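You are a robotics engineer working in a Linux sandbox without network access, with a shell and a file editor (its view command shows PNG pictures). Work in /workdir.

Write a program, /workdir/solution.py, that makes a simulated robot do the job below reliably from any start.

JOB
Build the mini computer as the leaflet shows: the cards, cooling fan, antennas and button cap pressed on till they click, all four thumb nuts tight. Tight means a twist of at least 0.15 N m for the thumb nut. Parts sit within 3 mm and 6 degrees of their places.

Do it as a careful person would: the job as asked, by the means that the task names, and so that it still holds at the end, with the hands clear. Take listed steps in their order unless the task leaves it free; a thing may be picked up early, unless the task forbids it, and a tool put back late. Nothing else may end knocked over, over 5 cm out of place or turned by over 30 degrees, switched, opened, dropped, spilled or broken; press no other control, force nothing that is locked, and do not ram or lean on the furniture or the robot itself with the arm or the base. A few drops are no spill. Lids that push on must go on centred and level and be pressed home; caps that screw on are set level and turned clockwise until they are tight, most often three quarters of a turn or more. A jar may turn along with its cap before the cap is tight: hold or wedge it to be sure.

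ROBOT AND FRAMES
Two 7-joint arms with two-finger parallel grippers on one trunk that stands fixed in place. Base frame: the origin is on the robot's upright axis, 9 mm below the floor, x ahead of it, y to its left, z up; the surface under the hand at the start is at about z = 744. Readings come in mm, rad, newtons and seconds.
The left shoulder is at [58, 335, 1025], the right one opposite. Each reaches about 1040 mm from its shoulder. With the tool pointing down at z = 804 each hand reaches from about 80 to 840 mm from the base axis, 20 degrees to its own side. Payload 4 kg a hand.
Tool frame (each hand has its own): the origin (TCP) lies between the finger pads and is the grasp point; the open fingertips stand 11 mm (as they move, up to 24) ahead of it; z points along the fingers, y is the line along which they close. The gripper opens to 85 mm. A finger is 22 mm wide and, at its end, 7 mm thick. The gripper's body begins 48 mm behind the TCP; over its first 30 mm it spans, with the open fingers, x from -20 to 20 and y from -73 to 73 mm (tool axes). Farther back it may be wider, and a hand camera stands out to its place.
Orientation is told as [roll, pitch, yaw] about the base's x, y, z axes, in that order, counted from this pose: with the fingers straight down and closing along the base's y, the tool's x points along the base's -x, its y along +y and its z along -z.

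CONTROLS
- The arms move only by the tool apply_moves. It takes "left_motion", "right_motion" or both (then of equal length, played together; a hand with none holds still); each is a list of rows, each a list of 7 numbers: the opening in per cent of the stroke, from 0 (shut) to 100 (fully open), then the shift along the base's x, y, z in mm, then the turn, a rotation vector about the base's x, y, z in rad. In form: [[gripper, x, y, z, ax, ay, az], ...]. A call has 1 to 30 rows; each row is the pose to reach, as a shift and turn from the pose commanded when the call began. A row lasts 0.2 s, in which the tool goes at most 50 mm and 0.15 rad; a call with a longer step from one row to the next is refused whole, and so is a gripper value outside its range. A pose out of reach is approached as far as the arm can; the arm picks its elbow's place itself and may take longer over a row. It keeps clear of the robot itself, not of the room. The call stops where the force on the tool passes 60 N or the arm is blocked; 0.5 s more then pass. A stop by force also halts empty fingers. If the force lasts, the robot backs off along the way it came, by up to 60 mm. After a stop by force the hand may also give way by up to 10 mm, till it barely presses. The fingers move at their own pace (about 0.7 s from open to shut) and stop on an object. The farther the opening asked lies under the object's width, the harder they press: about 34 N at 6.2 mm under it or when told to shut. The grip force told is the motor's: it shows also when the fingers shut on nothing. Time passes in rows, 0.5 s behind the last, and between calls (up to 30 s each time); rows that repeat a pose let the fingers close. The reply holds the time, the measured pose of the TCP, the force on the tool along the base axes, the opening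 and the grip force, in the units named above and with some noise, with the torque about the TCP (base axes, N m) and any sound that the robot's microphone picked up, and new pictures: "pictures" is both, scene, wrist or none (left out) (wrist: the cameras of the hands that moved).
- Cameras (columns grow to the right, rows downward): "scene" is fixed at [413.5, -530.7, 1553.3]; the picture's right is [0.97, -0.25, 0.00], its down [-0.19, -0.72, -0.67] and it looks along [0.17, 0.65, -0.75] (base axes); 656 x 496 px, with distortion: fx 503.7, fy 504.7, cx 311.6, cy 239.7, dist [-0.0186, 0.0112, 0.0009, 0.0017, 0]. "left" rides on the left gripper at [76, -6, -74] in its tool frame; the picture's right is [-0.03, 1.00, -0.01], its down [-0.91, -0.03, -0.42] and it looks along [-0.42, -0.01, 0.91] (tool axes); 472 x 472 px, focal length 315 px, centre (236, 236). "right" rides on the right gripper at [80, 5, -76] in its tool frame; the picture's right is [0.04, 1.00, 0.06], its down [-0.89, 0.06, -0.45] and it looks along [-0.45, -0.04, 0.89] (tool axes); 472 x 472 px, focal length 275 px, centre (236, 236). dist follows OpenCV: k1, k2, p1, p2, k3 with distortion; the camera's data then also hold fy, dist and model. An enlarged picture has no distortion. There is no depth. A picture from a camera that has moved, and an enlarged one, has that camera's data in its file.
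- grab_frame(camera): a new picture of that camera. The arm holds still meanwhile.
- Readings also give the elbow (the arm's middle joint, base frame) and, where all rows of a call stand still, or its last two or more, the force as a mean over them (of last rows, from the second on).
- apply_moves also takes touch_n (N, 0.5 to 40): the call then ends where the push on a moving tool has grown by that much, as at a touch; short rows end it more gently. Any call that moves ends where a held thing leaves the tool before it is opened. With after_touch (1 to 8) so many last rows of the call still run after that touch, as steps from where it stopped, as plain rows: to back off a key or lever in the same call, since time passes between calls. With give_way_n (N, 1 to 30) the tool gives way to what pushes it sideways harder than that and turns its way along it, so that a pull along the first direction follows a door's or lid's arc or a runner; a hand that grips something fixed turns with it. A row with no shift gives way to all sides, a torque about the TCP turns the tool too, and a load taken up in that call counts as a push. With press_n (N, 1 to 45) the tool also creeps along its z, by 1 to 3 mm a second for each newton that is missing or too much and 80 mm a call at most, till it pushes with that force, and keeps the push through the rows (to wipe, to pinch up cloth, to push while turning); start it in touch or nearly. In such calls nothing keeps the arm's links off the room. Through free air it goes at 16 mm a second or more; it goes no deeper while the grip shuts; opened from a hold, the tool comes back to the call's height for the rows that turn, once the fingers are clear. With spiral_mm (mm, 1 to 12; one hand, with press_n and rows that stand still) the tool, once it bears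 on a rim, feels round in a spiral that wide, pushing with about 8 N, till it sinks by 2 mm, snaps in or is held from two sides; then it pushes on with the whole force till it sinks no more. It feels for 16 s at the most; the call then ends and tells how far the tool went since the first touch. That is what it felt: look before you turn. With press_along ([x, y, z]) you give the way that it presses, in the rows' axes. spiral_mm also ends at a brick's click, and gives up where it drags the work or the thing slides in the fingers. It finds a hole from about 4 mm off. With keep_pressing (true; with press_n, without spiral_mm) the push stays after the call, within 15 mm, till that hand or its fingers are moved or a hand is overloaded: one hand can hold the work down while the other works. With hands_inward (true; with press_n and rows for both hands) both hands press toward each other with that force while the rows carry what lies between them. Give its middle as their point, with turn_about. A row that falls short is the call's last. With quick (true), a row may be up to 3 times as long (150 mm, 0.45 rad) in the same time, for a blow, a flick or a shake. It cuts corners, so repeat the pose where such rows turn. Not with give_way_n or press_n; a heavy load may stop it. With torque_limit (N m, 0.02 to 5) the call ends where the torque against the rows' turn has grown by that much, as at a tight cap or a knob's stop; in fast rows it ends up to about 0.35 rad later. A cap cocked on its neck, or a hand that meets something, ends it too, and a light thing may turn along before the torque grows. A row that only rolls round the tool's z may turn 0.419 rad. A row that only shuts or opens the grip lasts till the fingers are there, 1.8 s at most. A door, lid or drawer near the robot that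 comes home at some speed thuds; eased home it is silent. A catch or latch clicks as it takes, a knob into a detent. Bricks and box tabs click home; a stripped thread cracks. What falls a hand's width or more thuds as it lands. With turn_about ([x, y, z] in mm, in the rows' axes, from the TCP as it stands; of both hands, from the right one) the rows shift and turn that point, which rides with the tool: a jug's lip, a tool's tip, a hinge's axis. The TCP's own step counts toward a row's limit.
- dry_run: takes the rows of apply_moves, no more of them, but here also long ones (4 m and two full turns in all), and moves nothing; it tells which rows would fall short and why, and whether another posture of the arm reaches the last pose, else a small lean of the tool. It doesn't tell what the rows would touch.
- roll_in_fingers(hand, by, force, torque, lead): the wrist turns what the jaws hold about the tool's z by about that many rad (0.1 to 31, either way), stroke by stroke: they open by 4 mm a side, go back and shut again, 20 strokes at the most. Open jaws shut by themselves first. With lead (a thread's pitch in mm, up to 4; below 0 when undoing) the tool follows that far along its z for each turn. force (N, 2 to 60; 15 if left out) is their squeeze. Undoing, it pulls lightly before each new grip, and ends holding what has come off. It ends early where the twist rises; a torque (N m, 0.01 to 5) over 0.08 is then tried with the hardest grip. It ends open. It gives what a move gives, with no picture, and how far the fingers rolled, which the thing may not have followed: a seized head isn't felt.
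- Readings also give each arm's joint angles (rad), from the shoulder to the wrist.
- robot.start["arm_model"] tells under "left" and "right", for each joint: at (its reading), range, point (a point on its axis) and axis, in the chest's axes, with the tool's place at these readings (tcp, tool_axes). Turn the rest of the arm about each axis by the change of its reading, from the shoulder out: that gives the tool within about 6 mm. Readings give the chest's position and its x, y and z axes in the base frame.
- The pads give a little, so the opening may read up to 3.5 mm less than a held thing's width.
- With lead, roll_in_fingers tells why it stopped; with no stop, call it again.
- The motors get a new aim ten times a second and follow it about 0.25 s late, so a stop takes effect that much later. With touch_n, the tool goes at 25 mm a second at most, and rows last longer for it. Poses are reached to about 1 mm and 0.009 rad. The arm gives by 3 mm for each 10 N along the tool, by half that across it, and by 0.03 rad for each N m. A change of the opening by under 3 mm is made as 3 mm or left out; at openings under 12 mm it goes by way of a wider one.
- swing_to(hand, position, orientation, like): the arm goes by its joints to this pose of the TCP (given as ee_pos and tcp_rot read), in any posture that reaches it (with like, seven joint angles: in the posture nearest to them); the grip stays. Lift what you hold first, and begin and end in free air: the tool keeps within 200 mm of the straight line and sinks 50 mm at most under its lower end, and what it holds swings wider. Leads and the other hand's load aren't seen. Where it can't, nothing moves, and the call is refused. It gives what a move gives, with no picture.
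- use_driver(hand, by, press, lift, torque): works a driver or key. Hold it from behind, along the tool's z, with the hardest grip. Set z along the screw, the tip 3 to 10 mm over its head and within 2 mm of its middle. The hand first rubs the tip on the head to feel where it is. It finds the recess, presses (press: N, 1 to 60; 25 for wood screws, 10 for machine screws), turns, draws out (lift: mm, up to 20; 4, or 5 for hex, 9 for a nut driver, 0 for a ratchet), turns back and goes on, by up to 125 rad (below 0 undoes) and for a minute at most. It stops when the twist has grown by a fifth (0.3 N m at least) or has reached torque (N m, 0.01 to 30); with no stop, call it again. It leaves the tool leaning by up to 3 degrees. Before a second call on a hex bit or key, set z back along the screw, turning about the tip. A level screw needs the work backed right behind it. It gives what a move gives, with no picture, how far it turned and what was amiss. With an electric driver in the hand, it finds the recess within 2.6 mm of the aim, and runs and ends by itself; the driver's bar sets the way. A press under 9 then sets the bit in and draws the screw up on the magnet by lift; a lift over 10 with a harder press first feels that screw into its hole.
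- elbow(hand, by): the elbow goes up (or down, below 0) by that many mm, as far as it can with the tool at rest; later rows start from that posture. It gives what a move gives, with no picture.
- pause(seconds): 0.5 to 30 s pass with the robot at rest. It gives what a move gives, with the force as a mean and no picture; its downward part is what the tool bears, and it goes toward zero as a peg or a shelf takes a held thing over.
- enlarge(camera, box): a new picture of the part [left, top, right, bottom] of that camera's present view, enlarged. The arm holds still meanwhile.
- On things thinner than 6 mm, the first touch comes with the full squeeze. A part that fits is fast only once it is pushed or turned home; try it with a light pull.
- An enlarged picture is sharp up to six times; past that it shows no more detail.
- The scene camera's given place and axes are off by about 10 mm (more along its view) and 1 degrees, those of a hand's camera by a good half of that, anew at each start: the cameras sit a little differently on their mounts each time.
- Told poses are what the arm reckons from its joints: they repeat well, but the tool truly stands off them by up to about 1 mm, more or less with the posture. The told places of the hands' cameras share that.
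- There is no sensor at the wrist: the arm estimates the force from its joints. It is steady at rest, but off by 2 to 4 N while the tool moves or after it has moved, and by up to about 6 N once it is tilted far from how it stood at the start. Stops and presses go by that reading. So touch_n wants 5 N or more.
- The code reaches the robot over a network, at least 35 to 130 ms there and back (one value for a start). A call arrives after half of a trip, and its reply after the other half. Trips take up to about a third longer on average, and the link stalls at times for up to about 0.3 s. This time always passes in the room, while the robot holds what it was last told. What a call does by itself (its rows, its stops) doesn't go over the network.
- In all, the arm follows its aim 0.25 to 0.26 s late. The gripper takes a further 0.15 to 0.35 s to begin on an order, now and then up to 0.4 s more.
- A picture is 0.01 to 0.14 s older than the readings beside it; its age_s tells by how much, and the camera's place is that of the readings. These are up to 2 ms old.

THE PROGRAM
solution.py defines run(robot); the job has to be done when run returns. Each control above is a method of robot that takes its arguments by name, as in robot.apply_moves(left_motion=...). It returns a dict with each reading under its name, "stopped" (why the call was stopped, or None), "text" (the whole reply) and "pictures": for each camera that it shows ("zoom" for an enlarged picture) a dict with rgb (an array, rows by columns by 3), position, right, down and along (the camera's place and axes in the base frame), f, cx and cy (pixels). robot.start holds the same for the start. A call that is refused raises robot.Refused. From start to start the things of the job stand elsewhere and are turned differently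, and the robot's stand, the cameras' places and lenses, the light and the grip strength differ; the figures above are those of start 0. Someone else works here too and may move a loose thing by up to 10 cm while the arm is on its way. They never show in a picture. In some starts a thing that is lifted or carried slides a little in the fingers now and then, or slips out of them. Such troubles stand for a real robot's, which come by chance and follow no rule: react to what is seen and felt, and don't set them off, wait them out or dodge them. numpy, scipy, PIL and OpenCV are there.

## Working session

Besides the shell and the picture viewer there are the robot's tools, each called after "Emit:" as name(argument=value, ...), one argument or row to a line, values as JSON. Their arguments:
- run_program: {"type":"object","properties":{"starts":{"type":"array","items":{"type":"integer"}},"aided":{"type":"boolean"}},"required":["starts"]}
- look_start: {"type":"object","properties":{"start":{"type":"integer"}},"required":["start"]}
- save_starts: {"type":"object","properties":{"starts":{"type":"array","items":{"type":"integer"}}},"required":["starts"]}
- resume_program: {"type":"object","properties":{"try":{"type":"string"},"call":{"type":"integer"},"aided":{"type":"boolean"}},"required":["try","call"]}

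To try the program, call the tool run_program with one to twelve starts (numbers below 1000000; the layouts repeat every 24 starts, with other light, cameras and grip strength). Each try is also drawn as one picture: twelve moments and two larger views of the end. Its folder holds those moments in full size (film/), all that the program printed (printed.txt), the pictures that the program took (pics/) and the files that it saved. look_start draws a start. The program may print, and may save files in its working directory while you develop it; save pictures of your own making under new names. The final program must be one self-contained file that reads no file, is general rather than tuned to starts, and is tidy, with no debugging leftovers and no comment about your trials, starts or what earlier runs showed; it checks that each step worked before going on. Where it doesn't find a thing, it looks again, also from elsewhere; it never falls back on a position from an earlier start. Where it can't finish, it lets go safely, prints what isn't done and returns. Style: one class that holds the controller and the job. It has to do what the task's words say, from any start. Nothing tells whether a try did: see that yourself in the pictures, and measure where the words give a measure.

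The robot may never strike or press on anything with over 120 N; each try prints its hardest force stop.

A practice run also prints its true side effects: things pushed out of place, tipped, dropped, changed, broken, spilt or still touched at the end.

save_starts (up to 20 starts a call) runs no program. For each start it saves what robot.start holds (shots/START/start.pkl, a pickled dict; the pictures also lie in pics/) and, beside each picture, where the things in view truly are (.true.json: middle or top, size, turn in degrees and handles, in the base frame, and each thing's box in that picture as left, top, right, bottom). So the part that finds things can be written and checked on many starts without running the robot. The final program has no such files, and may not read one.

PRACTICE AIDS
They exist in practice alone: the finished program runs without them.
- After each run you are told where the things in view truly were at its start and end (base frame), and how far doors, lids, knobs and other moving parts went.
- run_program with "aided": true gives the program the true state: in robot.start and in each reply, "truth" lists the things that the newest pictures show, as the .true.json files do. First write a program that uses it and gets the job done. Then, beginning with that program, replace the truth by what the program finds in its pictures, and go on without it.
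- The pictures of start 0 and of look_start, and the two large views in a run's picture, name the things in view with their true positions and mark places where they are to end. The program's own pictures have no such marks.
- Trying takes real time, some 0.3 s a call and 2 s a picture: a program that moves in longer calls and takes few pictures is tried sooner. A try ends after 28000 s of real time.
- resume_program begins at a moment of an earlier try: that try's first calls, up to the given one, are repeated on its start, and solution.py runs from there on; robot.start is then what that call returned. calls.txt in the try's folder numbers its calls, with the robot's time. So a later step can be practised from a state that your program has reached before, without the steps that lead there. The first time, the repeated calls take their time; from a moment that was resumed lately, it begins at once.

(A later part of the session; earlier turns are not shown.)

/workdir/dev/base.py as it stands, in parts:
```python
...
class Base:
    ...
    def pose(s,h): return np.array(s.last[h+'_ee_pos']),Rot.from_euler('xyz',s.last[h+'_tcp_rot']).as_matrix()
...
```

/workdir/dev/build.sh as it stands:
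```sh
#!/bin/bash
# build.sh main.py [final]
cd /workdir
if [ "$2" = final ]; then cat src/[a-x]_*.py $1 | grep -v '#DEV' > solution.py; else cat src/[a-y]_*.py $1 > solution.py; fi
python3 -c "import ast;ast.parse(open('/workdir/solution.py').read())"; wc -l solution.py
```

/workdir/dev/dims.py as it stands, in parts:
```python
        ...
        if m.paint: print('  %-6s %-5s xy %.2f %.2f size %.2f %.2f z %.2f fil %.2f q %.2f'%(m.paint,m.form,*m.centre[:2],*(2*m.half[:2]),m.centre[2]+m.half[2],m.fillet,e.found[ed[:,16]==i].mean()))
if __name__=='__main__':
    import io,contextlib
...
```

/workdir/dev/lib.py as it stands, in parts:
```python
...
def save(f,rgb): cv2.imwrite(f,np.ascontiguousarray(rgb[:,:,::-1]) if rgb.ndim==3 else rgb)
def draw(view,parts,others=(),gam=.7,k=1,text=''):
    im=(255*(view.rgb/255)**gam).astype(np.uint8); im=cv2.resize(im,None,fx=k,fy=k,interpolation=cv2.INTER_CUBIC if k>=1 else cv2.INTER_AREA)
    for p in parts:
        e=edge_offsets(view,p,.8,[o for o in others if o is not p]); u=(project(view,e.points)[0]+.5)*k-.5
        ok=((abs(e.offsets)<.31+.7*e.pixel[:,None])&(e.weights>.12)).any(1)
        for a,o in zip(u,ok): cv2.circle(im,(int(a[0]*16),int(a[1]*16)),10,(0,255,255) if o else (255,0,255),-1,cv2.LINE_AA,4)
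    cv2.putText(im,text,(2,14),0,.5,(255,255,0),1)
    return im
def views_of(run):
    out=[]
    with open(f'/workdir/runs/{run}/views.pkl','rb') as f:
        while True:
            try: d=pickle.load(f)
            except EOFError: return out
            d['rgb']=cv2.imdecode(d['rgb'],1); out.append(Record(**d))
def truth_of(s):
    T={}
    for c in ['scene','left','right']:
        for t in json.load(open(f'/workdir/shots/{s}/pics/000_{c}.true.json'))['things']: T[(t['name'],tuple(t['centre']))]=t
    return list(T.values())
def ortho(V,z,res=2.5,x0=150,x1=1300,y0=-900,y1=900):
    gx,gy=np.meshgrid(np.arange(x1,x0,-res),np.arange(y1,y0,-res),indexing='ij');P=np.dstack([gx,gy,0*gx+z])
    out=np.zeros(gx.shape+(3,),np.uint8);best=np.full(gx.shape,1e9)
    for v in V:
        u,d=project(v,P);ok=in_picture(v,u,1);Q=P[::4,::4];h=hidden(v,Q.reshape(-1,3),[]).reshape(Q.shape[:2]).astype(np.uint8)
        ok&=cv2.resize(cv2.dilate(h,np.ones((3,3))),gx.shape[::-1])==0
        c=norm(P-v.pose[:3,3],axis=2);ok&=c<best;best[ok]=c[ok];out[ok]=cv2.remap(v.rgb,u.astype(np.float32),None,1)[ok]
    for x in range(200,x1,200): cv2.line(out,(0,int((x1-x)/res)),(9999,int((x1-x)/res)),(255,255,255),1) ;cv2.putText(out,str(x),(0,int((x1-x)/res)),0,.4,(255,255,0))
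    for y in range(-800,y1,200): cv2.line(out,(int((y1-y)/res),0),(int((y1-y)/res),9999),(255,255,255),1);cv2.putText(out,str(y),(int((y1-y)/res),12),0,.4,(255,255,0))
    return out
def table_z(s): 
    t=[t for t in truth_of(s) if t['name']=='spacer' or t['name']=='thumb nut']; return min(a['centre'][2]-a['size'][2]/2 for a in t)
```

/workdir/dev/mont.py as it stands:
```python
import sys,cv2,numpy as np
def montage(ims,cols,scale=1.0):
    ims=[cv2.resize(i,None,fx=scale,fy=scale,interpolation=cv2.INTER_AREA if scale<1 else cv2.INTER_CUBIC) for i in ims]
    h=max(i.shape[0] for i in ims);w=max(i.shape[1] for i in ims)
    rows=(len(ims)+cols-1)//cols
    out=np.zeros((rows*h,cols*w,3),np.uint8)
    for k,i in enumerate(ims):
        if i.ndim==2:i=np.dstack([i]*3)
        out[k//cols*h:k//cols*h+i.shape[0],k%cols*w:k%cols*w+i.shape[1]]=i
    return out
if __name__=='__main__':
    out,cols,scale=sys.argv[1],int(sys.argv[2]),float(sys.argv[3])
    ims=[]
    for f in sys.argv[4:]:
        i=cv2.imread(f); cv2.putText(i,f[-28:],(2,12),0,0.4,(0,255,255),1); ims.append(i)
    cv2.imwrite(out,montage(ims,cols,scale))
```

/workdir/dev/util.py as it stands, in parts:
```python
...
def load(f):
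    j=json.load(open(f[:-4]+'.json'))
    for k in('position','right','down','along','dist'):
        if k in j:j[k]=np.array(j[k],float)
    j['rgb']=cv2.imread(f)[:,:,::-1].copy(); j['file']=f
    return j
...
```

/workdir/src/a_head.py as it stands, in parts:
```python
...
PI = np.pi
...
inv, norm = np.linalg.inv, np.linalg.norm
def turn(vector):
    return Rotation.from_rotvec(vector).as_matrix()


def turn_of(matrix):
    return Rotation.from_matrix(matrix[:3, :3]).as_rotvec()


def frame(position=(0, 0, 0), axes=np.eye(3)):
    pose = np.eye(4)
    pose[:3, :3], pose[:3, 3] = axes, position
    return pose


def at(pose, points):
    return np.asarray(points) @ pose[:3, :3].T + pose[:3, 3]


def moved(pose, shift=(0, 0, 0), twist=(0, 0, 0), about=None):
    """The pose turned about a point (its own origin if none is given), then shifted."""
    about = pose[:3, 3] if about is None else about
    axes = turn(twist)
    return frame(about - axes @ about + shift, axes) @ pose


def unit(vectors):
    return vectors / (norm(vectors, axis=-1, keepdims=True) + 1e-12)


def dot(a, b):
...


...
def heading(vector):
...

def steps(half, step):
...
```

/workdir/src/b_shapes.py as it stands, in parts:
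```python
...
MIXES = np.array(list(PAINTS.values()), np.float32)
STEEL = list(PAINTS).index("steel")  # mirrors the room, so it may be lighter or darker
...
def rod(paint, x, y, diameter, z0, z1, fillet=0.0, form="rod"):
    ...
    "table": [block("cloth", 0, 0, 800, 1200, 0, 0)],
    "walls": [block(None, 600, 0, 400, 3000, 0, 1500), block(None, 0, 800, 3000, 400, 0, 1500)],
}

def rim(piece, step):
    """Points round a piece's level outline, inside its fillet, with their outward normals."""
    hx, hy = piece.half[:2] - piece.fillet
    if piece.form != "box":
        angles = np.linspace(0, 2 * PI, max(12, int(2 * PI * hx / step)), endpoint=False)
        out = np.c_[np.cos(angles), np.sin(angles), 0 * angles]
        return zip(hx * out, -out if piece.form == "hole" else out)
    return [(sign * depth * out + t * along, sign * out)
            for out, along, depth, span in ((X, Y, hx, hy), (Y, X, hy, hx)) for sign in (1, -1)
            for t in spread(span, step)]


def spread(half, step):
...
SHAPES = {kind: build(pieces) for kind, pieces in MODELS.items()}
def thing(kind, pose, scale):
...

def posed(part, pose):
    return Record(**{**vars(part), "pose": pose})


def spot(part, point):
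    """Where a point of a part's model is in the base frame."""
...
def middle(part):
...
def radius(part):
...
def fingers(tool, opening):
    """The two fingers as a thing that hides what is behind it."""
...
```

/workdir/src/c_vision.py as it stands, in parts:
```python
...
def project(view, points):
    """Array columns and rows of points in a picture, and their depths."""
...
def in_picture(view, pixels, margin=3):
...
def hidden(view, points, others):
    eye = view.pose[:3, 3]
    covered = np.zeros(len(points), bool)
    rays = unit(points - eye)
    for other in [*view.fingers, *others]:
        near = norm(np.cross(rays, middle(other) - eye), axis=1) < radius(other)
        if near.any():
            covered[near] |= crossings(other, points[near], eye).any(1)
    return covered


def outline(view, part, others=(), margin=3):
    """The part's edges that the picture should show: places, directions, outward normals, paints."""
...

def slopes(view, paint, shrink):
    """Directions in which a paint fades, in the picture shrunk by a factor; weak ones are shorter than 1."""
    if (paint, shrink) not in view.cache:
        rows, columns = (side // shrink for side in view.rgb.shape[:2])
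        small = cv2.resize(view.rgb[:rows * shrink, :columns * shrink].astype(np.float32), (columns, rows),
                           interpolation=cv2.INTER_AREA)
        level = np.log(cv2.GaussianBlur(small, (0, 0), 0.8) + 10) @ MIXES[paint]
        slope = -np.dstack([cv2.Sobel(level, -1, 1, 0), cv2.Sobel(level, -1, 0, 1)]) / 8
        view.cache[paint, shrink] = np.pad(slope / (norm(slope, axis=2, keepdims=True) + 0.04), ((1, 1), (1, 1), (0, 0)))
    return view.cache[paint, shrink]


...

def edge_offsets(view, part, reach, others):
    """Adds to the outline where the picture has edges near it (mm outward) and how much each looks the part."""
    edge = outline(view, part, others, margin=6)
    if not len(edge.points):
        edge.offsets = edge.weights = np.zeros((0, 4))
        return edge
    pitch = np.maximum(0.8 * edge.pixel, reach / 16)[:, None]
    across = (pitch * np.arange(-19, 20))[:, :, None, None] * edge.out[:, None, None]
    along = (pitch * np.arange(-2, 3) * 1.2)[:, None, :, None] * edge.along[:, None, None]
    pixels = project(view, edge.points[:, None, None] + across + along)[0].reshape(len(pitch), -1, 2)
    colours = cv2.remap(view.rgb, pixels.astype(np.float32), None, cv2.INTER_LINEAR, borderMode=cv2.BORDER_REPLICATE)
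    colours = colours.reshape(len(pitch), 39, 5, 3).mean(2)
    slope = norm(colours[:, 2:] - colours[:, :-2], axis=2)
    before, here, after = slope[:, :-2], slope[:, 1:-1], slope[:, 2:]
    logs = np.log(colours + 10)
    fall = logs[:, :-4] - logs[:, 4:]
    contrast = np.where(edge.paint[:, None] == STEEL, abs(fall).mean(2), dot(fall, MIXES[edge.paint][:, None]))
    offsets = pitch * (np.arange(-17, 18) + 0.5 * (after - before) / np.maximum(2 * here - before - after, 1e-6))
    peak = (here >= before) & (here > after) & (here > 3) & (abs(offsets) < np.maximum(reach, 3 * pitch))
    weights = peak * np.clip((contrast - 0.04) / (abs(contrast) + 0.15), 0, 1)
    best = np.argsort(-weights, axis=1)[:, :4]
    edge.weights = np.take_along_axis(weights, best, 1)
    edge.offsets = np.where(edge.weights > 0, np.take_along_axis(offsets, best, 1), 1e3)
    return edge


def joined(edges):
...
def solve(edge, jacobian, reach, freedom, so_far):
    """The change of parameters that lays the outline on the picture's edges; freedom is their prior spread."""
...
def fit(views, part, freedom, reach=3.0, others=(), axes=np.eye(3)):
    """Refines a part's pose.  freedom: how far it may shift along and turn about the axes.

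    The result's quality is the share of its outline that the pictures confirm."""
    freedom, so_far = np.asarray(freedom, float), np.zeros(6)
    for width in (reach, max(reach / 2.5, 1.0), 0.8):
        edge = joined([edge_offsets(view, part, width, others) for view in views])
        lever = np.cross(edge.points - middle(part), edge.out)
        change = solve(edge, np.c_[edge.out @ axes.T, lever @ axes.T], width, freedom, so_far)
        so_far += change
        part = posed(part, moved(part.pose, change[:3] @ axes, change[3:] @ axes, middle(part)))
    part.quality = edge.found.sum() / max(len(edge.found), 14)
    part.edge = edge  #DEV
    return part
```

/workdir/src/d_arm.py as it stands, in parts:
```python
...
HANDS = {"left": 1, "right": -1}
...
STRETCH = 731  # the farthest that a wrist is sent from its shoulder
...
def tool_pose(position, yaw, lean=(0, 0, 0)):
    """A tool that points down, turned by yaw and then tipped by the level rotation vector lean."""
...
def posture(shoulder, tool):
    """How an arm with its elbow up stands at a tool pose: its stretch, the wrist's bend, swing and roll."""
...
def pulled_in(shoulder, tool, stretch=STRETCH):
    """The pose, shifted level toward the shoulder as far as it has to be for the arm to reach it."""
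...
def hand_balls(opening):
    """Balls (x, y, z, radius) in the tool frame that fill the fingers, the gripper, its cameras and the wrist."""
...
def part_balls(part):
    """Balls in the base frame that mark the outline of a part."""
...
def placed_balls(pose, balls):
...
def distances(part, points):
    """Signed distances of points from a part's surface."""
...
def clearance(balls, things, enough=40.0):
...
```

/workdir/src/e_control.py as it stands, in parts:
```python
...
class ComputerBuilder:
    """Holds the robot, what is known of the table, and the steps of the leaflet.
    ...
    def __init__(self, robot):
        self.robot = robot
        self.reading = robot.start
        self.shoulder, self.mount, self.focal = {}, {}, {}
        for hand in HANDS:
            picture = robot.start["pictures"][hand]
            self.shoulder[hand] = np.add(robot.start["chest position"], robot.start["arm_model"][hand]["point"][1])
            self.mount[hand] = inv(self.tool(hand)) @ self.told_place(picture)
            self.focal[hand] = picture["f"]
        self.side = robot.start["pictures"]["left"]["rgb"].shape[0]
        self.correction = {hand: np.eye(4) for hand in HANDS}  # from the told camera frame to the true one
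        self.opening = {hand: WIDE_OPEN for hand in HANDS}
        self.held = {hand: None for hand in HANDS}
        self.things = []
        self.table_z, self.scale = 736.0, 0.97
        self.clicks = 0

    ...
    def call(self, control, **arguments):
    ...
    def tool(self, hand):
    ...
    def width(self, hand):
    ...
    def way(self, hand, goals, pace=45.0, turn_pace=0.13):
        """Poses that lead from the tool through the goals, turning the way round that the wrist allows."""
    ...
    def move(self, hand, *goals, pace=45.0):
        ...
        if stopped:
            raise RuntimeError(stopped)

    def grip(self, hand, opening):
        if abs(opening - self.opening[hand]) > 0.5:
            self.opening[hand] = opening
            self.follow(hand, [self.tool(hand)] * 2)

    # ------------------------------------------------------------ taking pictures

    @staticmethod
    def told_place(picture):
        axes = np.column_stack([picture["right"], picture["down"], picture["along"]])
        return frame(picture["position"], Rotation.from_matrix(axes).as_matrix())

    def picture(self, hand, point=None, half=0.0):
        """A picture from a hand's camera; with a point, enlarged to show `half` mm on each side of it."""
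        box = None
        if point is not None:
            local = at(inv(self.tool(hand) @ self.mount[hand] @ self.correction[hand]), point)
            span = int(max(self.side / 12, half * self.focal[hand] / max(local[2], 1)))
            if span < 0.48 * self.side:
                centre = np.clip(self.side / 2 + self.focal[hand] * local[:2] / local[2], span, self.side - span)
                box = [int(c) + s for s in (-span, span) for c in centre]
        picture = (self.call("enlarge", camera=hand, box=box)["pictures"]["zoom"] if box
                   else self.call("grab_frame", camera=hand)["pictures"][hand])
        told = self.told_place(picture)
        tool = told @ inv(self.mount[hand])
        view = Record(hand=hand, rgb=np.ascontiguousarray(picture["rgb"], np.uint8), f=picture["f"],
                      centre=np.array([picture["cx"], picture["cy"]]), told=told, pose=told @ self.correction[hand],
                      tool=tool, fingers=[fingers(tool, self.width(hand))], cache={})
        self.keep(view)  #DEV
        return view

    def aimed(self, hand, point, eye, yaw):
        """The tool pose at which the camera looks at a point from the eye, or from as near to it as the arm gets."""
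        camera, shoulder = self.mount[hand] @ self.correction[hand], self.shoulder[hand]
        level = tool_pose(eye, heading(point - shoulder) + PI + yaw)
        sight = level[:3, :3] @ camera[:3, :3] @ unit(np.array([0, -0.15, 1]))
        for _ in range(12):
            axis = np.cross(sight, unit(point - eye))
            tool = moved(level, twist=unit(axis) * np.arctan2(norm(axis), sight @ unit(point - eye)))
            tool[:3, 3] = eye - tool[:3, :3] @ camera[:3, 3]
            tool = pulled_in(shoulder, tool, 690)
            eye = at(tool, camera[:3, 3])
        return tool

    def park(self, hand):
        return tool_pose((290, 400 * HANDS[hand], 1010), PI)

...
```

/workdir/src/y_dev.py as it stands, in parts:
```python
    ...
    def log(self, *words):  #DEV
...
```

View /workdir/view/a.png

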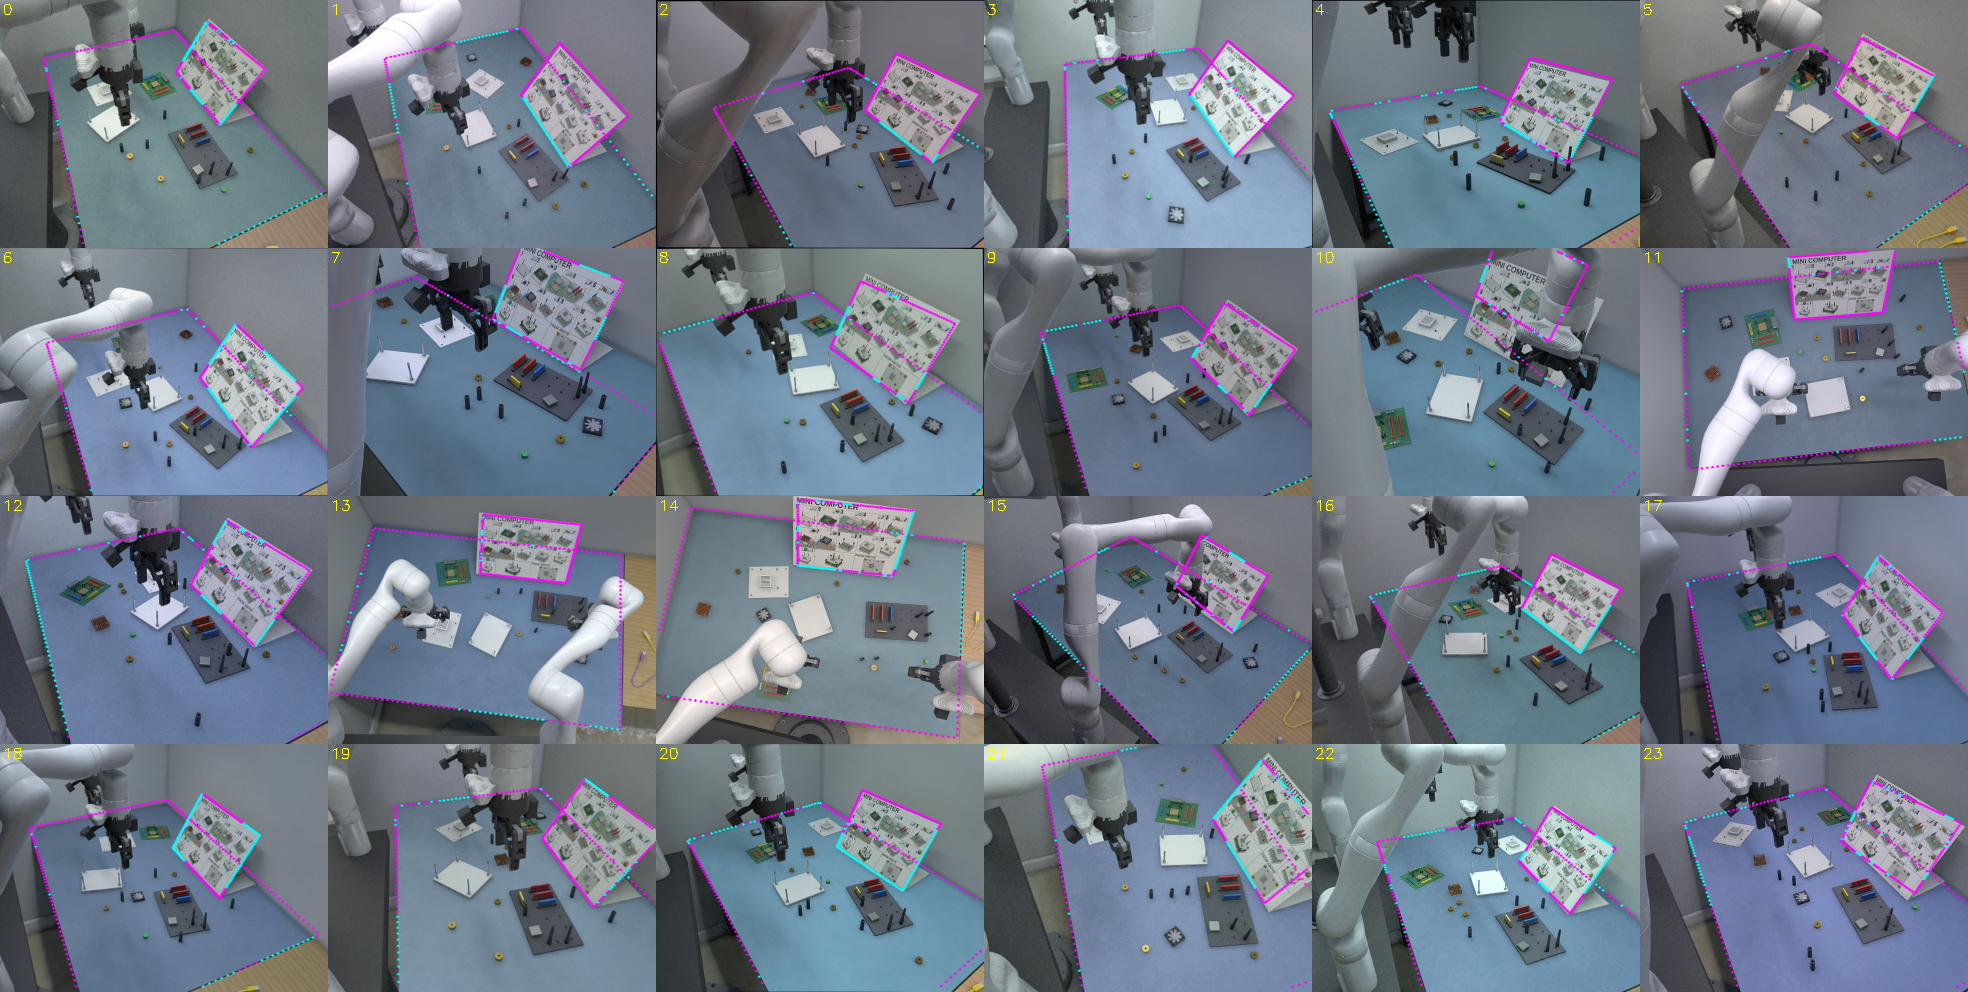

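```bash
cd /workdir && python3 - <<'E'
s=open('src/c_vision.py').read()
s=s.replace("    for other in [*view.fingers, *others]:\n","    for other in others:\n")
s=s.replace("    edge = outline(view, part, others, margin=6)\n","    edge = outline(view, part, [*view.blockers, *others], margin=6)\n")
a=s.index("def slopes("); b=s.index("def edge_offsets(")
s=s[:a]+'''def blocked(view):
    """A coarse mask of where the fingers, and what they hold, are in the way."""
    if "mask" not in view.cache:
        rows, columns = np.mgrid[2:view.rgb.shape[0]:4, 2:view.rgb.shape[1]:4]
        rays = np.c_[(np.c_[columns.ravel(), rows.ravel()] - view.centre) / view.f, np.ones(rows.size)]
        view.cache["mask"] = hidden(view, at(view.pose, 500 * rays), view.blockers).reshape(rows.shape)
    return view.cache["mask"]


def slopes(view, paint, shrink):
    """Directions in which a paint fades, in the picture shrunk by a factor; weak ones are shorter than 1."""
    if (paint, shrink) not in view.cache:
        rows, columns = (side // shrink for side in view.rgb.shape[:2])
        small, mask = (cv2.resize(image.astype(np.float32), (columns, rows), interpolation=cv2.INTER_AREA)
                       for image in (view.rgb[:rows * shrink, :columns * shrink], blocked(view)))
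        level = np.log(cv2.GaussianBlur(small, (0, 0), 0.8) + 10) @ MIXES[paint]
        slope = 1e-6 - np.dstack([cv2.Sobel(level, -1, 1, 0), cv2.Sobel(level, -1, 0, 1)]) / 8
        slope *= (mask < 0.3)[..., None] / (norm(slope, axis=2, keepdims=True) + 0.04)
        view.cache[paint, shrink] = np.pad(slope, ((1, 1), (1, 1), (0, 0)))
    return view.cache[paint, shrink]


def likeness(views, part, shifts, step, others=()):
    """How well the part's outline matches the pictures at each of the shifts, from 0 to 1."""
    total, count, most = np.zeros(len(shifts)), np.zeros(len(shifts)), 16
    for view in views:
        pixel, depth = project(view, middle(part))
        slack = abs(shifts).max() + radius(part)
        if depth < 40 or not in_picture(view, pixel, -slack * view.f / depth):
            continue
        edge = outline(view, part, others, margin=-np.inf)
        shrink = int(np.clip(round(step * view.f / depth), 1, 24))
        keep = np.arange(0, len(edge.points), 1 + len(edge.points) // 160)
        most = max(most, len(keep))
        for paint in np.unique(edge.paint[keep]):
            some = keep[edge.paint[keep] == paint]
            points, field = edge.points[some], slopes(view, paint, shrink)
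            normals = unit((edge.out[some] @ view.pose[:3, :3])[:, :2]).astype(np.float32)
            local = ((points - view.pose[:3, 3]) @ view.pose[:3, :3]).astype(np.float32).T[:, :, None] \\
                + (shifts @ view.pose[:3, :3]).astype(np.float32).T[:, None]
            zoom = float(view.f / shrink) / np.maximum(local[2], 1)
            column, row = (np.clip(local[k] * zoom + float(view.centre[k] / shrink + 1), 0, field.shape[1 - k] - 1)
                           .astype(np.int32) for k in (0, 1))
            slope = field.reshape(-1, 2).take(row * field.shape[1] + column, axis=0)
            match = slope[..., 0] * normals[:, :1] + slope[..., 1] * normals[:, 1:]
            total += (match ** 2 if paint == STEEL else np.maximum(match, 0) ** 2).sum(0)
            count += (match != 0).sum(0)
    return total / np.maximum(count, 0.7 * most)


def matches(views, part, reach, step, swing=0.0, others=(), axes=np.eye(3), count=1):
    """The best separate matches among shifts along the first two axes and turns about the third."""
    shifts = np.array(list(product(steps(reach, step), repeat=2))) @ axes[:2]
    poses = [moved(part.pose, twist=angle * axes[2], about=middle(part))
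             for angle in steps(swing, 1.5 * step / radius(part))]
    scores = np.array([likeness(views, posed(part, pose), shifts, step, others) for pose in poses])
    found = []
    for _ in range(count):
        angle, shift = np.unravel_index(scores.argmax(), scores.shape)
        found.append(posed(part, moved(poses[angle], shifts[shift]), score=scores.max()))
        scores[:, norm(shifts - shifts[shift], axis=1) < 5 * step] = 0
    return found


def search(views, part, reach, step, swing=0.0, others=(), axes=np.eye(3)):
    """The best match near the part's pose, narrowed down to about a millimetre."""
    while True:
        part = matches(views, part, reach, step, swing, others, axes)[0]
        if step < 1.6:
            return part
        reach, step, swing = 1.3 * step, step / 2.5, min(swing, 2 * step / radius(part))


'''+s[b:]
s=s.replace('''        part = posed(part, moved(part.pose, change[:3] @ axes, change[3:] @ axes, middle(part)))
    part.quality = edge.found.sum() / max(len(edge.found), 14)
    part.edge = edge  #DEV
    return part
''','''        part = posed(part, moved(part.pose, change[:3] @ axes, change[3:] @ axes, middle(part)))
    part.quality = edge.found.sum() / max(len(edge.found), 14)
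    part.edge = edge  #DEV
    return part


def adjust(views, parts, corrections):
    """Finds the errors of the cameras' mounts, the level that the parts lie on, their poses and their common scale."""
    sightings = []
    for view, (number, part) in product(views, enumerate(parts)):
        if in_picture(view, project(view, middle(part))[0], 20):
            seen = fit([view], search([view], part, 30, 5, 0.1), (8, 8, 30, .02, .02, .05), 7)
            if seen.quality > 0.55:
                edge = edge_offsets(view, seen, 0.8, ())
                sightings.append((view, number, edge, at(inv(seen.pose), edge.points) / seen.scale,
                                  edge.out @ view.pose[:3, :3]))
    freedom = np.array([6, 6, 8, .012, .012, .012] * 2 + [20, 0.05] + [30, 30, 0.1] * len(parts))
    for reach in (40, 15, 5, 3):
        edges, rows = [], []
        for view, number, edge, model, sides in sightings:
            camera, part = view.told @ corrections[view.hand], parts[number]
            local, out = at(inv(camera), spot(part, model)), sides @ camera[:3, :3].T
            lever = spot(part, model) - part.pose[:3, 3]
            edges.append(Record(offsets=edge.offsets - dot(local, sides)[:, None], weights=edge.weights,
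                                pixel=edge.pixel + 0.6))
            rows.append(np.zeros((len(model), len(freedom))))
            first = 6 * list(corrections).index(view.hand)
            rows[-1][:, first:first + 6] = -np.c_[sides, np.cross(local, sides)]
            rows[-1][:, 12:14] = np.c_[out[:, 2], dot(lever, out)]
            rows[-1][:, 14 + 3 * number:17 + 3 * number] = np.c_[out[:, :2], np.cross(lever, out)[:, 2]]
        so_far = np.zeros(len(freedom))
        so_far[:12] = np.ravel([(c[:3, 3], turn_of(c)) for c in corrections.values()])
        edge = joined(edges)
        change = solve(edge, np.concatenate(rows), reach, freedom, so_far)
        for hand, error in zip(corrections, change[:12].reshape(2, 6)):
            corrections[hand] = corrections[hand] @ frame(error[:3], turn(error[3:]))
        for part, (x, y, yaw) in zip(parts, change[14:].reshape(-1, 3)):
            part.pose, part.scale = moved(part.pose, (x, y, change[12]), yaw * Z), part.scale * (1 + change[13])
    for view in views:
        view.pose = view.told @ corrections[view.hand]
    adjust.info = (len(sightings), np.median(abs(edge.miss)))  #DEV
    return edge.found.mean()
''')
open('src/c_vision.py','w').write(s)
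s=open('src/b_shapes.py').read()
s=s.replace('''def posed(part, pose):
    return Record(**{**vars(part), "pose": pose})''','''def posed(part, pose, **more):
    return Record(**{**vars(part), "pose": pose, **more})''')
open('src/b_shapes.py','w').write(s)
s=open('dev/lib.py').read()
s=s.replace("out.append(Record(**d))","d.setdefault('blockers',d.get('fingers')); out.append(Record(**d))").replace("hidden(v,Q.reshape(-1,3),[])","hidden(v,Q.reshape(-1,3),v.blockers)")
open('dev/lib.py','w').write(s)
E
cd dev; python3 - <<'E'
from lib import *
import collections
c=collections.Counter()
for s in os.listdir('../shots'):
    for t in truth_of(s):
        c[t['name'],t['tilt']>5]+=1
        if t['tilt']>5: print(s,t)
        if t['name'] in('thumb nut','button cap','cooling fan','heat sink','spacer','antenna') and t['foot_top_z'][0]-table_z(s)>3: c[t['name'],'raised',round(t['foot_top_z'][0]-table_z(s))]+=1
print(c)
for s in range(24):
    st=pickle.load(open(f'/workdir/shots/{s}/start.pkl','rb'));print(s,st['left_ee_pos'],st['left_tcp_rot'][2],st['left_elbow'],st['right_ee_pos'],st['right_tcp_rot'][2],st['left_joint angles'][6],st['right_joint angles'][6])
E
```

```text
Counter({('spacer', False): 120, ('thumb nut', False): 62, ('memory stick', False): 60, ('base plate', False): 30, ('main board', False): 30, ('processor', False): 30, ('top plate', False): 30, ('storage card', False): 30, ('network card', False): 30, ('heat sink', False): 29, ('cooling fan', False): 28, ('spacer', 'raised', 8): 15, ('antenna', False): 1, ('antenna', 'raised', 8): 1})
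0 [533.5, 249.7, 1003.7] 0.0 [296.1, 452.1, 1350.9] [449.8, -94.6, 1104.0] 0.0 2.452 2.489
1 [375.7, 25.1, 1050.6] 0.0 [155.0, 240.1, 1424.9] [443.6, -313.6, 1049.7] 0.0 2.389 2.435
2 [444.3, 118.1, 1086.5] 0.002 [198.2, 312.1, 1422.0] [476.2, -262.7, 1048.3] -0.002 2.498 2.414
3 [439.0, 136.9, 1071.3] -0.001 [197.9, 334.0, 1422.0] [465.5, -279.4, 1090.3] 0.002 2.477 2.573
4 [425.2, 175.0, 1087.4] 0.0 [161.0, 340.0, 1433.1] [439.6, -134.2, 1092.6] 0.0 2.604 2.485
5 [517.8, 166.1, 1043.1] 0.0 [275.9, 364.1, 1385.1] [503.9, -203.2, 1041.1] 0.0 2.477 2.473
6 [471.4, 270.3, 1076.6] 0.002 [211.9, 447.9, 1398.9] [494.6, -225.4, 1007.5] 0.0 2.56 2.389
7 [425.9, 174.3, 1087.1] 0.0 [157.0, 332.0, 1434.0] [430.8, -161.1, 1082.7] 0.0 2.634 2.524
8 [494.5, 226.0, 1005.3] 0.002 [242.0, 395.1, 1398.1] [498.5, -217.5, 1058.1] -0.002 2.571 2.475
9 [506.1, 198.5, 1004.9] 0.0 [264.2, 383.8, 1389.0] [513.8, -178.0, 1038.5] 0.0 2.506 2.538
10 [454.4, 70.1, 1034.4] 0.0 [225.0, 274.9, 1407.9] [499.6, -361.7, 1085.2] -0.002 2.433 -2.625
11 [434.0, 153.5, 1080.5] 0.003 [179.0, 331.9, 1429.1] [475.9, -261.9, 1063.6] 0.002 2.548 2.506
12 [448.5, 100.7, 1080.2] -0.002 [204.0, 296.9, 1418.9] [457.0, -294.4, 1087.8] 0.0 2.484 2.574
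13 [539.2, 71.7, 1075.1] 0.0 [289.9, 263.0, 1370.8] [520.8, -463.0, 1035.9] -0.002 2.508 -2.489
14 [444.3, 120.0, 1039.9] -0.003 [217.1, 325.8, 1414.9] [477.1, -261.0, 1069.1] -0.002 2.429 2.487
15 [452.6, 79.3, 1057.4] -0.002 [217.1, 282.0, 1412.1] [491.2, -398.0, 1087.3] 0.0 2.456 -2.55
16 [430.0, 163.6, 1101.7] 0.002 [158.8, 321.9, 1434.0] [513.4, -178.4, 1004.1] 0.0 2.634 2.473
17 [517.0, 170.1, 1032.5] 0.002 [273.0, 365.0, 1385.9] [483.7, -249.1, 1057.4] -0.002 2.484 2.503
18 [522.6, 149.6, 1025.3] 0.001 [277.8, 341.1, 1384.0] [477.4, -259.8, 1060.3] 0.0 2.496 2.454
19 [505.5, 199.8, 996.7] 0.0 [260.1, 376.0, 1391.9] [490.3, -233.2, 1047.4] 0.002 2.539 2.494
20 [497.4, 219.4, 1016.1] 0.0 [244.0, 391.0, 1397.9] [432.0, -156.8, 1054.6] 0.002 2.566 2.48
21 [517.3, 165.3, 1028.8] 0.0 [267.1, 348.1, 1391.0] [413.7, -201.1, 1083.3] 0.0 2.531 2.639
22 [420.0, 186.0, 1088.3] 0.0 [152.9, 347.0, 1435.1] [520.8, -154.4, 1010.4] 0.0 2.62 2.475
23 [498.5, 216.8, 1019.1] 0.002 [256.2, 407.0, 1388.8] [435.1, -148.6, 1091.9] 0.0 2.494 2.498
```

```bash
cd /workdir && python3 - <<'E'
s=open('src/b_shapes.py').read()
s=s.replace('''    "walls": [''','''    "parked hand": [rod(None, 0, 0, 230, -25, 420)],
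    "walls": [''')
s=s.replace('''

def rim(piece, step):''','''
# How many turns about its upright axis leave a thing looking the same; those not named are round.
FOLDS = {"base plate": 2, "main board": 1, "top plate": 1, "processor": 4, "memory stick": 2, "storage card": 2,
         "network card": 2, "heat sink": 4, "cooling fan": 4, "tray": 2}


def rim(piece, step):''',1)
open('src/b_shapes.py','w').write(s)

s=open('src/e_control.py').read()
s=s.replace('''        self.things = []
''','''        self.things = []  # all that stands in the room, without what the hands hold
        self.rest = {"left": tool_pose((400, 330, 1040), PI), "right": tool_pose((350, -560, 1040), PI - 0.5)}
        self.table = None
''')
a=s.index("    def park(self, hand)")
s=s[:a].rstrip()+"\n"
s=s.replace('''    # ------------------------------------------------------------ taking pictures
''','''    def carried(self, hand, tool):
        """What the hand holds, as it lies when the tool is at that pose."""
        return posed(self.held[hand], tool @ self.held[hand].in_hand)

    def room(self, hand, tool, balls, without=()):
        """The gap between balls that ride on the tool and the table, the things on it and the other hand."""
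        balls = placed_balls(tool, balls)
        things = [other for other in self.things if not any(other is skipped for skipped in without)]
        things += [thing("parked hand", frame(self.rest[other][:3, 3]), 1.0) for other in HANDS if other != hand]
        return min(clearance(balls, things), (balls[:, 2] - balls[:, 3]).min() - self.table_z)

    def reaches(self, hand, tool):
        arm = posture(self.shoulder[hand], tool)
        return (arm.stretch < STRETCH + 0.1 and arm.bend < 1.96 and abs(arm.roll) < 2.4 and arm.swing < 1.1
                and norm((arm.wrist - self.shoulder[hand])[:2]) > 190)

    def travel(self, hand, goal):
        """Goes to a pose by the lowest way that is clear, once the other hand is out of the way."""
        for other in HANDS:
            if other != hand and self.table and norm((self.tool(other) - self.rest[other])[:3, 3]) > 30:
                self.glide(other, self.rest[other])
        self.glide(hand, goal)

    def glide(self, hand, goal):
        here, shoulder, balls = self.tool(hand), self.shoulder[hand], hand_balls(self.width(hand))
        if self.held[hand]:
            balls = np.r_[balls, part_balls(self.carried(hand, np.eye(4)))]
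        needed = min(25, self.room(hand, here, balls) - 1, self.room(hand, goal, balls) - 1)
        best = (-np.inf, [goal])
        for height, by_hub in ((0, 0), (130, 0), (190, 0), (270, 0), (190, 1), (300, 1)):
            up, over = (pulled_in(shoulder, moved(pose, max(0, self.table_z + height - pose[2, 3]) * Z))
                        for pose in (here, goal))
            goals = [up, *[tool_pose((520, 170 * HANDS[hand], self.table_z + height), PI)] * by_hub, over, goal]
            goals = [pose for pose, last in zip(goals, [here, *goals]) if norm(pose - last) > 0.01] or [goal]
            gap = min(self.room(hand, pose, balls) for pose in self.way(hand, goals, 15, 0.1))
            if gap > best[0]:
                best = (gap, goals)
            if gap >= needed:
                break
        if best[0] < needed: self.log("tight way", best[0], needed)  #DEV
        if best[0] < min(needed, 3):
            raise RuntimeError("there is no clear way for the hand")
        self.move(hand, *best[1])
        if norm(self.reading[hand + "_elbow"] - posture(shoulder, self.tool(hand)).elbow) > 110:
            self.call("elbow", hand=hand, by=150)
        if norm((self.tool(hand) - goal)[:3, 3]) > 4 or norm(turn_of(self.tool(hand) @ inv(goal))) > 0.04:
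            self.log("short of goal", (self.tool(hand) - goal)[:3, 3], turn_of(self.tool(hand) @ inv(goal)))  #DEV
            self.move(hand, goal)

    # ------------------------------------------------------------ taking pictures
''')
s=s.replace('''                      tool=tool, fingers=[fingers(tool, self.width(hand))], cache={})
''','''                      tool=tool, blockers=[fingers(tool, self.width(hand))], cache={})
''')
s=s.replace('''    def aimed(self''','''    def scene_picture(self):
        picture = self.call("grab_frame", camera="scene")["pictures"]["scene"]
        centre = np.array([picture["cx"], picture["cy"]])
        lens, ideal = (np.array([[picture["f"], 0, centre[0] - .5], [0, fy, centre[1] - .5], [0, 0, 1]])
                       for fy in (picture.get("fy", picture["f"]), picture["f"]))
        rgb = cv2.undistort(np.ascontiguousarray(picture["rgb"], np.uint8), lens,
                            np.array(picture.get("dist", [0.0] * 5)), None, ideal)
        self.keep(Record(hand="left", rgb=rgb, f=picture["f"], centre=centre, pose=self.told_place(picture), blockers=[], cache={}))  #DEV
        return Record(rgb=rgb, f=picture["f"], centre=centre, pose=self.told_place(picture), blockers=[], cache={})

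    def aimed(self''')
open('src/e_control.py','w').write(s)
E
cat > src/f_survey.py <<'E'

    # ------------------------------------------------------------ finding the things

    def picture_from(self, hand, eye, point, height=430):
        self.travel(hand, self.aimed(hand, np.r_[point[:2], self.table_z], np.r_[eye[:2], self.table_z + height], 0))
        return self.picture(hand)

    def overview(self):
        """Pictures of the whole table from high up.  The wall's side comes last, once the wall has been found."""
        self.move("left", self.rest["left"])
        views = [self.picture_from("right", eye, point) for eye, point in (
            ((490, -130), (470, -90)), ((690, -110), (790, -80)), ((690, -380), (770, -430)), ((500, -420), (480, -470)))]
        self.move("right", self.rest["right"])
        scene = self.scene_picture()
        views += [self.picture_from("left", eye, point) for eye, point in (
            ((490, 130), (470, 110)), ((690, 120), (790, 110)))]
        self.find_room([scene, *views])
        for x, ahead in ((690, 90), (500, -20)):
            y = min(spot(self.table, (0, 600, 0))[1] - 210, 500)
            views.append(self.picture_from("left", (x, y), (x + ahead, y + 40)))
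        y = np.clip(spot(self.table, (-300, 600, 0))[1] - 170, 330, 560)
        self.rest["left"] = tool_pose((470 - 0.21 * y, y, 1040), PI + (y - 330) / 460)
        return views

    def find_room(self, views):
        """The table, the walls at its back and left, and the leaflet's stand."""
        self.table = search(views, thing("table", frame((640, 0, self.table_z)), 1.0), 440, 20, 0.6)
        leaflet = thing("leaflet", self.table.pose @ frame((200, 0, 0), turn(-PI / 3 * Y)), 1.0)
        self.things += [thing("walls", self.table.pose, 1.0), search(views, leaflet, 400, 16, 0.3)]

    def ground(self, point):
        """The height of what a thing at that point would stand on: the tray, or else the table."""
        trays = [tray for tray in self.all("tray") if distances(tray, [(*point[:2], self.table_z + 4)]) < 0]
        return spot(trays[0], trays[0].shape.high)[2] if trays else self.table_z

    def all(self, kind):
        return [other for other in self.things if other.kind == kind]

    def standing(self, kind, point, yaw=0.0):
        z = self.ground(point) if kind != "tray" else self.table_z
        z += (z - self.table_z) * (kind == "processor")  # on the tray it has a stand as high as the tray is thick
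        return thing(kind, frame((*point[:2], z), turn(yaw * Z)), self.scale)

    def find(self, kind, views, area, wanted=1):
        """Standing things of a kind within an area that aren't known yet, the likeliest first."""
        size = radius(thing(kind, None, self.scale))
        step = float(np.clip(norm(SHAPES[kind].high[:2]) / 11, 2.5, 10))
        tile, swing = 50 + 6 * step, PI / FOLDS[kind] if kind in FOLDS else 0.0
        peaks = []
        for x, y in product(*(spread(half + 15, 1.7 * tile) for half in area.shape.high[:2])):
            peaks += matches(views, self.standing(kind, spot(area, (x, y, 0))), tile, step, swing, count=3)
        found = []
        for peak in sorted(peaks, key=lambda peak: -peak.score)[:40]:
            if len(found) < 2 * wanted + 2 and peak.score > 0.15 and self.is_free(peak, found):
                part = self.standing(kind, peak.pose[:3, 3], heading(peak.pose[:3, 0]))
                part = search(views, part, 2.5 * step, step / 2, min(swing, 2 * step / size), self.things)
                part = fit(views, part, (3, 3, 0.5, 0.01, 0.01, 0.05 * (swing > 0)), 3, self.things)
                found.append(part)
        self.log(kind, [(p.pose[:2, 3].round().tolist(), round(p.score, 2), round(p.quality, 2)) for p in found])  #DEV
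        return sorted(found, key=lambda part: -part.score * part.quality)

    def is_free(self, part, more=()):
        """Whether the part's place is on the table and not taken by something else."""
        foot = part.pose[:3, 3]
        column = np.array([(*foot[:2], self.table_z + z, 0) for z in (1, 10, 20)])
        return ((abs(at(inv(self.table.pose), foot)[:2]) < self.table.shape.high[:2] - 10).all()
                and clearance(column, [other for other in [*self.things, *more] if other.kind != "tray"]) > 5)
E
cat > dev/t_find.py <<'E'
from lib import *
class Fake:
    def __init__(s,n): s.start=pickle.load(open(f'/workdir/shots/{n}/start.pkl','rb'))
def builder(n):
    b=ComputerBuilder(Fake(n)); b.log=lambda *a:print(*[str(x).replace('np.float64','') for x in a]); return b
if __name__=='__main__':
  for s in map(int,sys.argv[1:]):
    b=builder(s);V=views_of(f'008_start{s}');t0=time.time()
    b.find_room(V);print(b.table.pose[:3,3],b.table.score,b.things[1].pose[:3,3],b.things[1].score,time.time()-t0)
    P=[]
    for k in('main board','top plate','base plate'):
        p=b.find(k,V,b.table)[0];P.append(p);b.things.append(p);print(time.time()-t0)
    print(adjust(V,P,b.correction),adjust.info,[(c[:3,3],turn_of(c)) for c in b.correction.values()],P[0].pose[2,3],P[0].scale,'true z',table_z(s),time.time()-t0)
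    b.table_z,b.scale=P[0].pose[2,3],P[0].scale
    for k,n in(('tray',1),('heat sink',1),('cooling fan',1),('memory stick',2),('storage card',1),('network card',1),('processor',1),('antenna',2),('spacer',4),('thumb nut',4),('button cap',1)):
        b.things+=b.find(k,V,b.all('tray')[0] if k[-4:] in('card','tick','ssor') else b.table,n)[:n]
    print(time.time()-t0)
    save('/workdir/view/a.png',montage([draw(v,[b.table]+b.things[1:],b.things,text=str(i)) for i,v in enumerate(V)],4))
E
cd dev && python3 t_find.py 0 1
```

```text
[604.64 230.72 736.  ] 0.32536334247517407 [816.157 247.865 736.   ] 0.5050366893410683 1.240457534790039
main board [([660.0, 363.0], (0.28), (0.38))]
26.325321435928345
top plate [([436.0, 387.0], (0.29), (0.47)), ([420.0, 185.0], (0.14), (0.16)), ([226.0, 42.0], (0.07), (0.07)), ([189.0, 527.0], (0.06), (0.09))]
39.27989864349365
base plate [([424.0, 191.0], (0.37), (0.57)), ([271.0, 262.0], (0.28), (0.34)), ([927.0, 413.0], (0.0), (0.0)), ([301.0, 155.0], (0.19), (0.2))]
45.93758797645569
0.7482993197278912 (8, np.float64(0.6581326893578039)) [(array([-7.606, -2.331,  7.516]), array([-0.007,  0.015, -0.012])), (array([ 8.875,  7.534, -3.705]), array([ 0.004, -0.005, -0.001]))] 733.4918412651627 0.9969369948831981 true z 744.0 46.42685103416443
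tray [([719.0, -52.0], (0.28), (0.51)), ([719.0, -52.0], (0.28), (0.51)), ([722.0, -73.0], (0.22), (0.39)), ([463.0, 562.0], (0.13), (0.14))]
heat sink [([584.0, 549.0], (0.64), (0.83)), ([744.0, 40.0], (0.37), (0.34)), ([682.0, 13.0], (0.15), (0.24)), ([748.0, -5.0], (0.13), (0.18))]
cooling fan [([559.0, 642.0], (0.62), (0.91)), ([547.0, 613.0], (0.31), (0.39)), ([763.0, 7.0], (0.21), (0.35)), ([745.0, 43.0], (0.2), (0.23))]
memory stick [([735.0, 55.0], (0.65), (0.49)), ([738.0, 19.0], (0.54), (0.47)), ([790.0, -56.0], (0.19), (0.64))]
storage card [([741.0, -18.0], (0.34), (0.46)), ([648.0, 8.0], (0.2), (0.22)), ([666.0, 4.0], (0.25), (0.36))]
network card [([660.0, 8.0], (0.43), (0.63)), ([744.0, -36.0], (0.28), (0.34)), ([725.0, -215.0], (0.16), (0.33)), ([792.0, -69.0], (0.12), (0.53))]
processor [([678.0, -124.0], (0.23), (0.25)), ([671.0, 13.0], (0.19), (0.23)), ([748.0, 2.0], (0.13), (0.12)), ([747.0, 31.0], (0.13), (0.17))]
antenna [([718.0, -156.0], (0.43), (0.51)), ([777.0, -174.0], (0.47), (0.57)), ([663.0, -175.0], (0.42), (0.51)), ([637.0, 155.0], (0.4), (0.4)), ([716.0, -145.0], (0.44), (0.5)), ([434.0, 34.0], (0.36), (0.49))]
spacer [([636.0, 156.0], (0.51), (0.63)), ([435.0, 31.0], (0.46), (0.53)), ([663.0, -176.0], (0.42), (0.49)), ([530.0, 25.0], (0.44), (0.53)), ([447.0, 625.0], (0.25), (0.26)), ([954.0, 491.0], (0.0), (0.0)), ([664.0, -168.0], (0.34), (0.38)), ([774.0, -168.0], (0.29), (0.41)), ([327.0, 170.0], (0.2), (0.29))]
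thumb nut [([444.0, 645.0], (0.74), (0.93)), ([456.0, -2.0], (0.46), (0.59)), ([543.0, -118.0], (0.38), (0.37)), ([905.0, -91.0], (0.33), (0.42)), ([913.0, -101.0], (0.32), (0.42))]
button cap [([738.0, -216.0], (0.28), (0.41))]
80.89127111434937
[ 664.96 -174.72  736.  ] 0.3182441849084128 [ 822.007 -322.911  736.   ] 0.5042931257292281 1.1057124137878418
main board [([520.0, 55.0], (0.25), (0.45))]
28.5937659740448
top plate [([748.0, 50.0], (0.3), (0.54)), ([579.0, -170.0], (0.16), (0.22)), ([966.0, -467.0], (0.0), (0.0)), ([314.0, 34.0], (0.06), (0.07))]
42.624650716781616
base plate [([939.0, -540.0], (0.0), (0.0)), ([576.0, -167.0], (0.27), (0.38)), ([1038.0, -254.0], (0.0), (0.0)), ([1010.0, -181.0], (0.03), (0.03))]
49.18493580818176
0.8862508858965273 (8, np.float64(0.4216308724386477)) [(array([-9.129,  8.783, -5.727]), array([-0.004,  0.026, -0.003])), (array([-16.403,  -3.316,  -2.163]), array([-0.01 ,  0.033, -0.008]))] 736.9861703492397 0.9350190038345616 true z 729.5 49.76922154426575
tray [([679.0, -428.0], (0.32), (0.58)), ([679.0, -428.0], (0.32), (0.58)), ([1069.0, -28.0], (0.16), (0.22)), ([728.0, -435.0], (0.15), (0.21))]
heat sink [([1006.0, 62.0], (0.56), (0.96)), ([705.0, -349.0], (0.26), (0.29)), ([1030.0, 68.0], (0.29), (0.5)), ([692.0, -384.0], (0.18), (0.17))]
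cooling fan [([781.0, 243.0], (0.42), (0.62)), ([723.0, -538.0], (0.3), (0.42)), ([763.0, -547.0], (0.22), (0.26)), ([709.0, -354.0], (0.19), (0.31))]
memory stick [([697.0, -328.0], (0.41), (0.8)), ([699.0, -363.0], (0.42), (0.74)), ([745.0, -417.0], (0.25), (0.75)), ([748.0, -481.0], (0.24), (0.76)), ([650.0, -534.0], (0.19), (0.36))]
storage card [([700.0, -398.0], (0.28), (0.5)), ([636.0, -365.0], (0.21), (0.25)), ([752.0, -586.0], (0.18), (0.28)), ([613.0, -590.0], (0.2), (0.33))]
network card [([625.0, -365.0], (0.61), (0.96)), ([701.0, -390.0], (0.44), (0.43)), ([779.0, -590.0], (0.44), (0.5)), ([791.0, -578.0], (0.41), (0.59))]
processor [([628.0, -487.0], (0.35), (0.48)), ([636.0, -361.0], (0.17), (0.15)), ([699.0, -376.0], (0.17), (0.26))]
antenna [([740.0, -534.0], (0.73), (1.0)), ([702.0, -523.0], (0.67), (0.99)), ([564.0, -535.0], (0.49), (0.42)), ([491.0, -350.0], (0.45), (0.52)), ([742.0, -540.0], (0.63), (0.97)), ([736.0, -249.0], (0.42), (0.48))]
spacer [([565.0, -536.0], (0.7), (0.56)), ([489.0, -541.0], (0.64), (0.49)), ([748.0, -548.0], (0.42), (0.34)), ([737.0, -249.0], (0.41), (0.39)), ([491.0, -349.0], (0.39), (0.47)), ([700.0, -527.0], (0.39), (0.35)), ([565.0, -535.0], (0.52), (0.57)), ([785.0, -576.0], (0.28), (0.31)), ([1024.0, -177.0], (0.0), (0.0)), ([943.0, -577.0], (0.0), (0.0))]
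thumb nut [([790.0, -597.0], (0.71), (1.0)), ([960.0, -594.0], (0.0), (0.0)), ([427.0, -202.0], (0.41), (0.61)), ([646.0, -605.0], (0.4), (0.59)), ([696.0, -236.0], (0.34), (0.41)), ([721.0, -382.0], (0.2), (0.26)), ([687.0, 231.0], (0.16), (0.27))]
button cap [([684.0, 230.0], (0.45), (0.57)), ([960.0, -594.0], (0.0), (0.0)), ([626.0, -356.0], (0.25), (0.34)), ([627.0, -379.0], (0.25), (0.38))]
80.57707023620605
```

```bash
cd /workdir && python3 - <<'E'
s=open('src/f_survey.py').read()
s=s.replace("tile, swing = 50 + 6 * step,","tile, swing = 24 * step,")
s=s.replace('''    def ground(self, point):''','''    def calibrate(self, views):
        """Finds the three plates and looks at them from all round, to learn the cameras' errors and the table's height."""
        plates = []
        for kind in ("main board", "top plate", "base plate"):
            plates += self.find(kind, views, self.table)[:1]
            self.things.append(plates[-1])
        for hand, side in HANDS.items():
            point = min((plate.pose[:3, 3] for plate in plates), key=lambda p: norm(p[:2] - (500, 200 * side)))
            for number, yaw in enumerate((-1.9, -1.9, -0.7, -0.7, 0.7, 0.7, 1.9, 1.9)):
                for angle in PI * number + 0.9 * (number // 2) + np.array([0, 0.7, -0.7, 1.4, -1.4]):
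                    eye = point + turn(angle * Z) @ (150, 0, 240 + 50 * (number % 3 == 0))
                    tool = self.aimed(hand, point, eye, yaw)
                    if self.is_lookout(hand, tool) and tool[2, 3] > self.table_z + 130:
                        self.travel(hand, tool)
                        views.append(self.picture(hand))
                        break
        share = adjust(views, plates, self.correction)
        self.table_z, self.scale = plates[0].pose[2, 3], plates[0].scale
        self.log("calibration", share, adjust.info, len(views), [(c[:3, 3], 1000 * turn_of(c)) for c in self.correction.values()], self.table_z, self.scale * 100)  #DEV

    def is_lookout(self, hand, tool):
        return self.reaches(hand, tool) and self.room(hand, tool, hand_balls(self.width(hand))) > 30

    def ground(self, point):''')
open('src/f_survey.py','w').write(s)
E
cat > dev/m_survey.py <<'E'

def run(robot):
    b=ComputerBuilder(robot); V=b.overview(); b.calibrate(V)
E
dev/build.sh dev/m_survey.py
```

```text
853 solution.py
```

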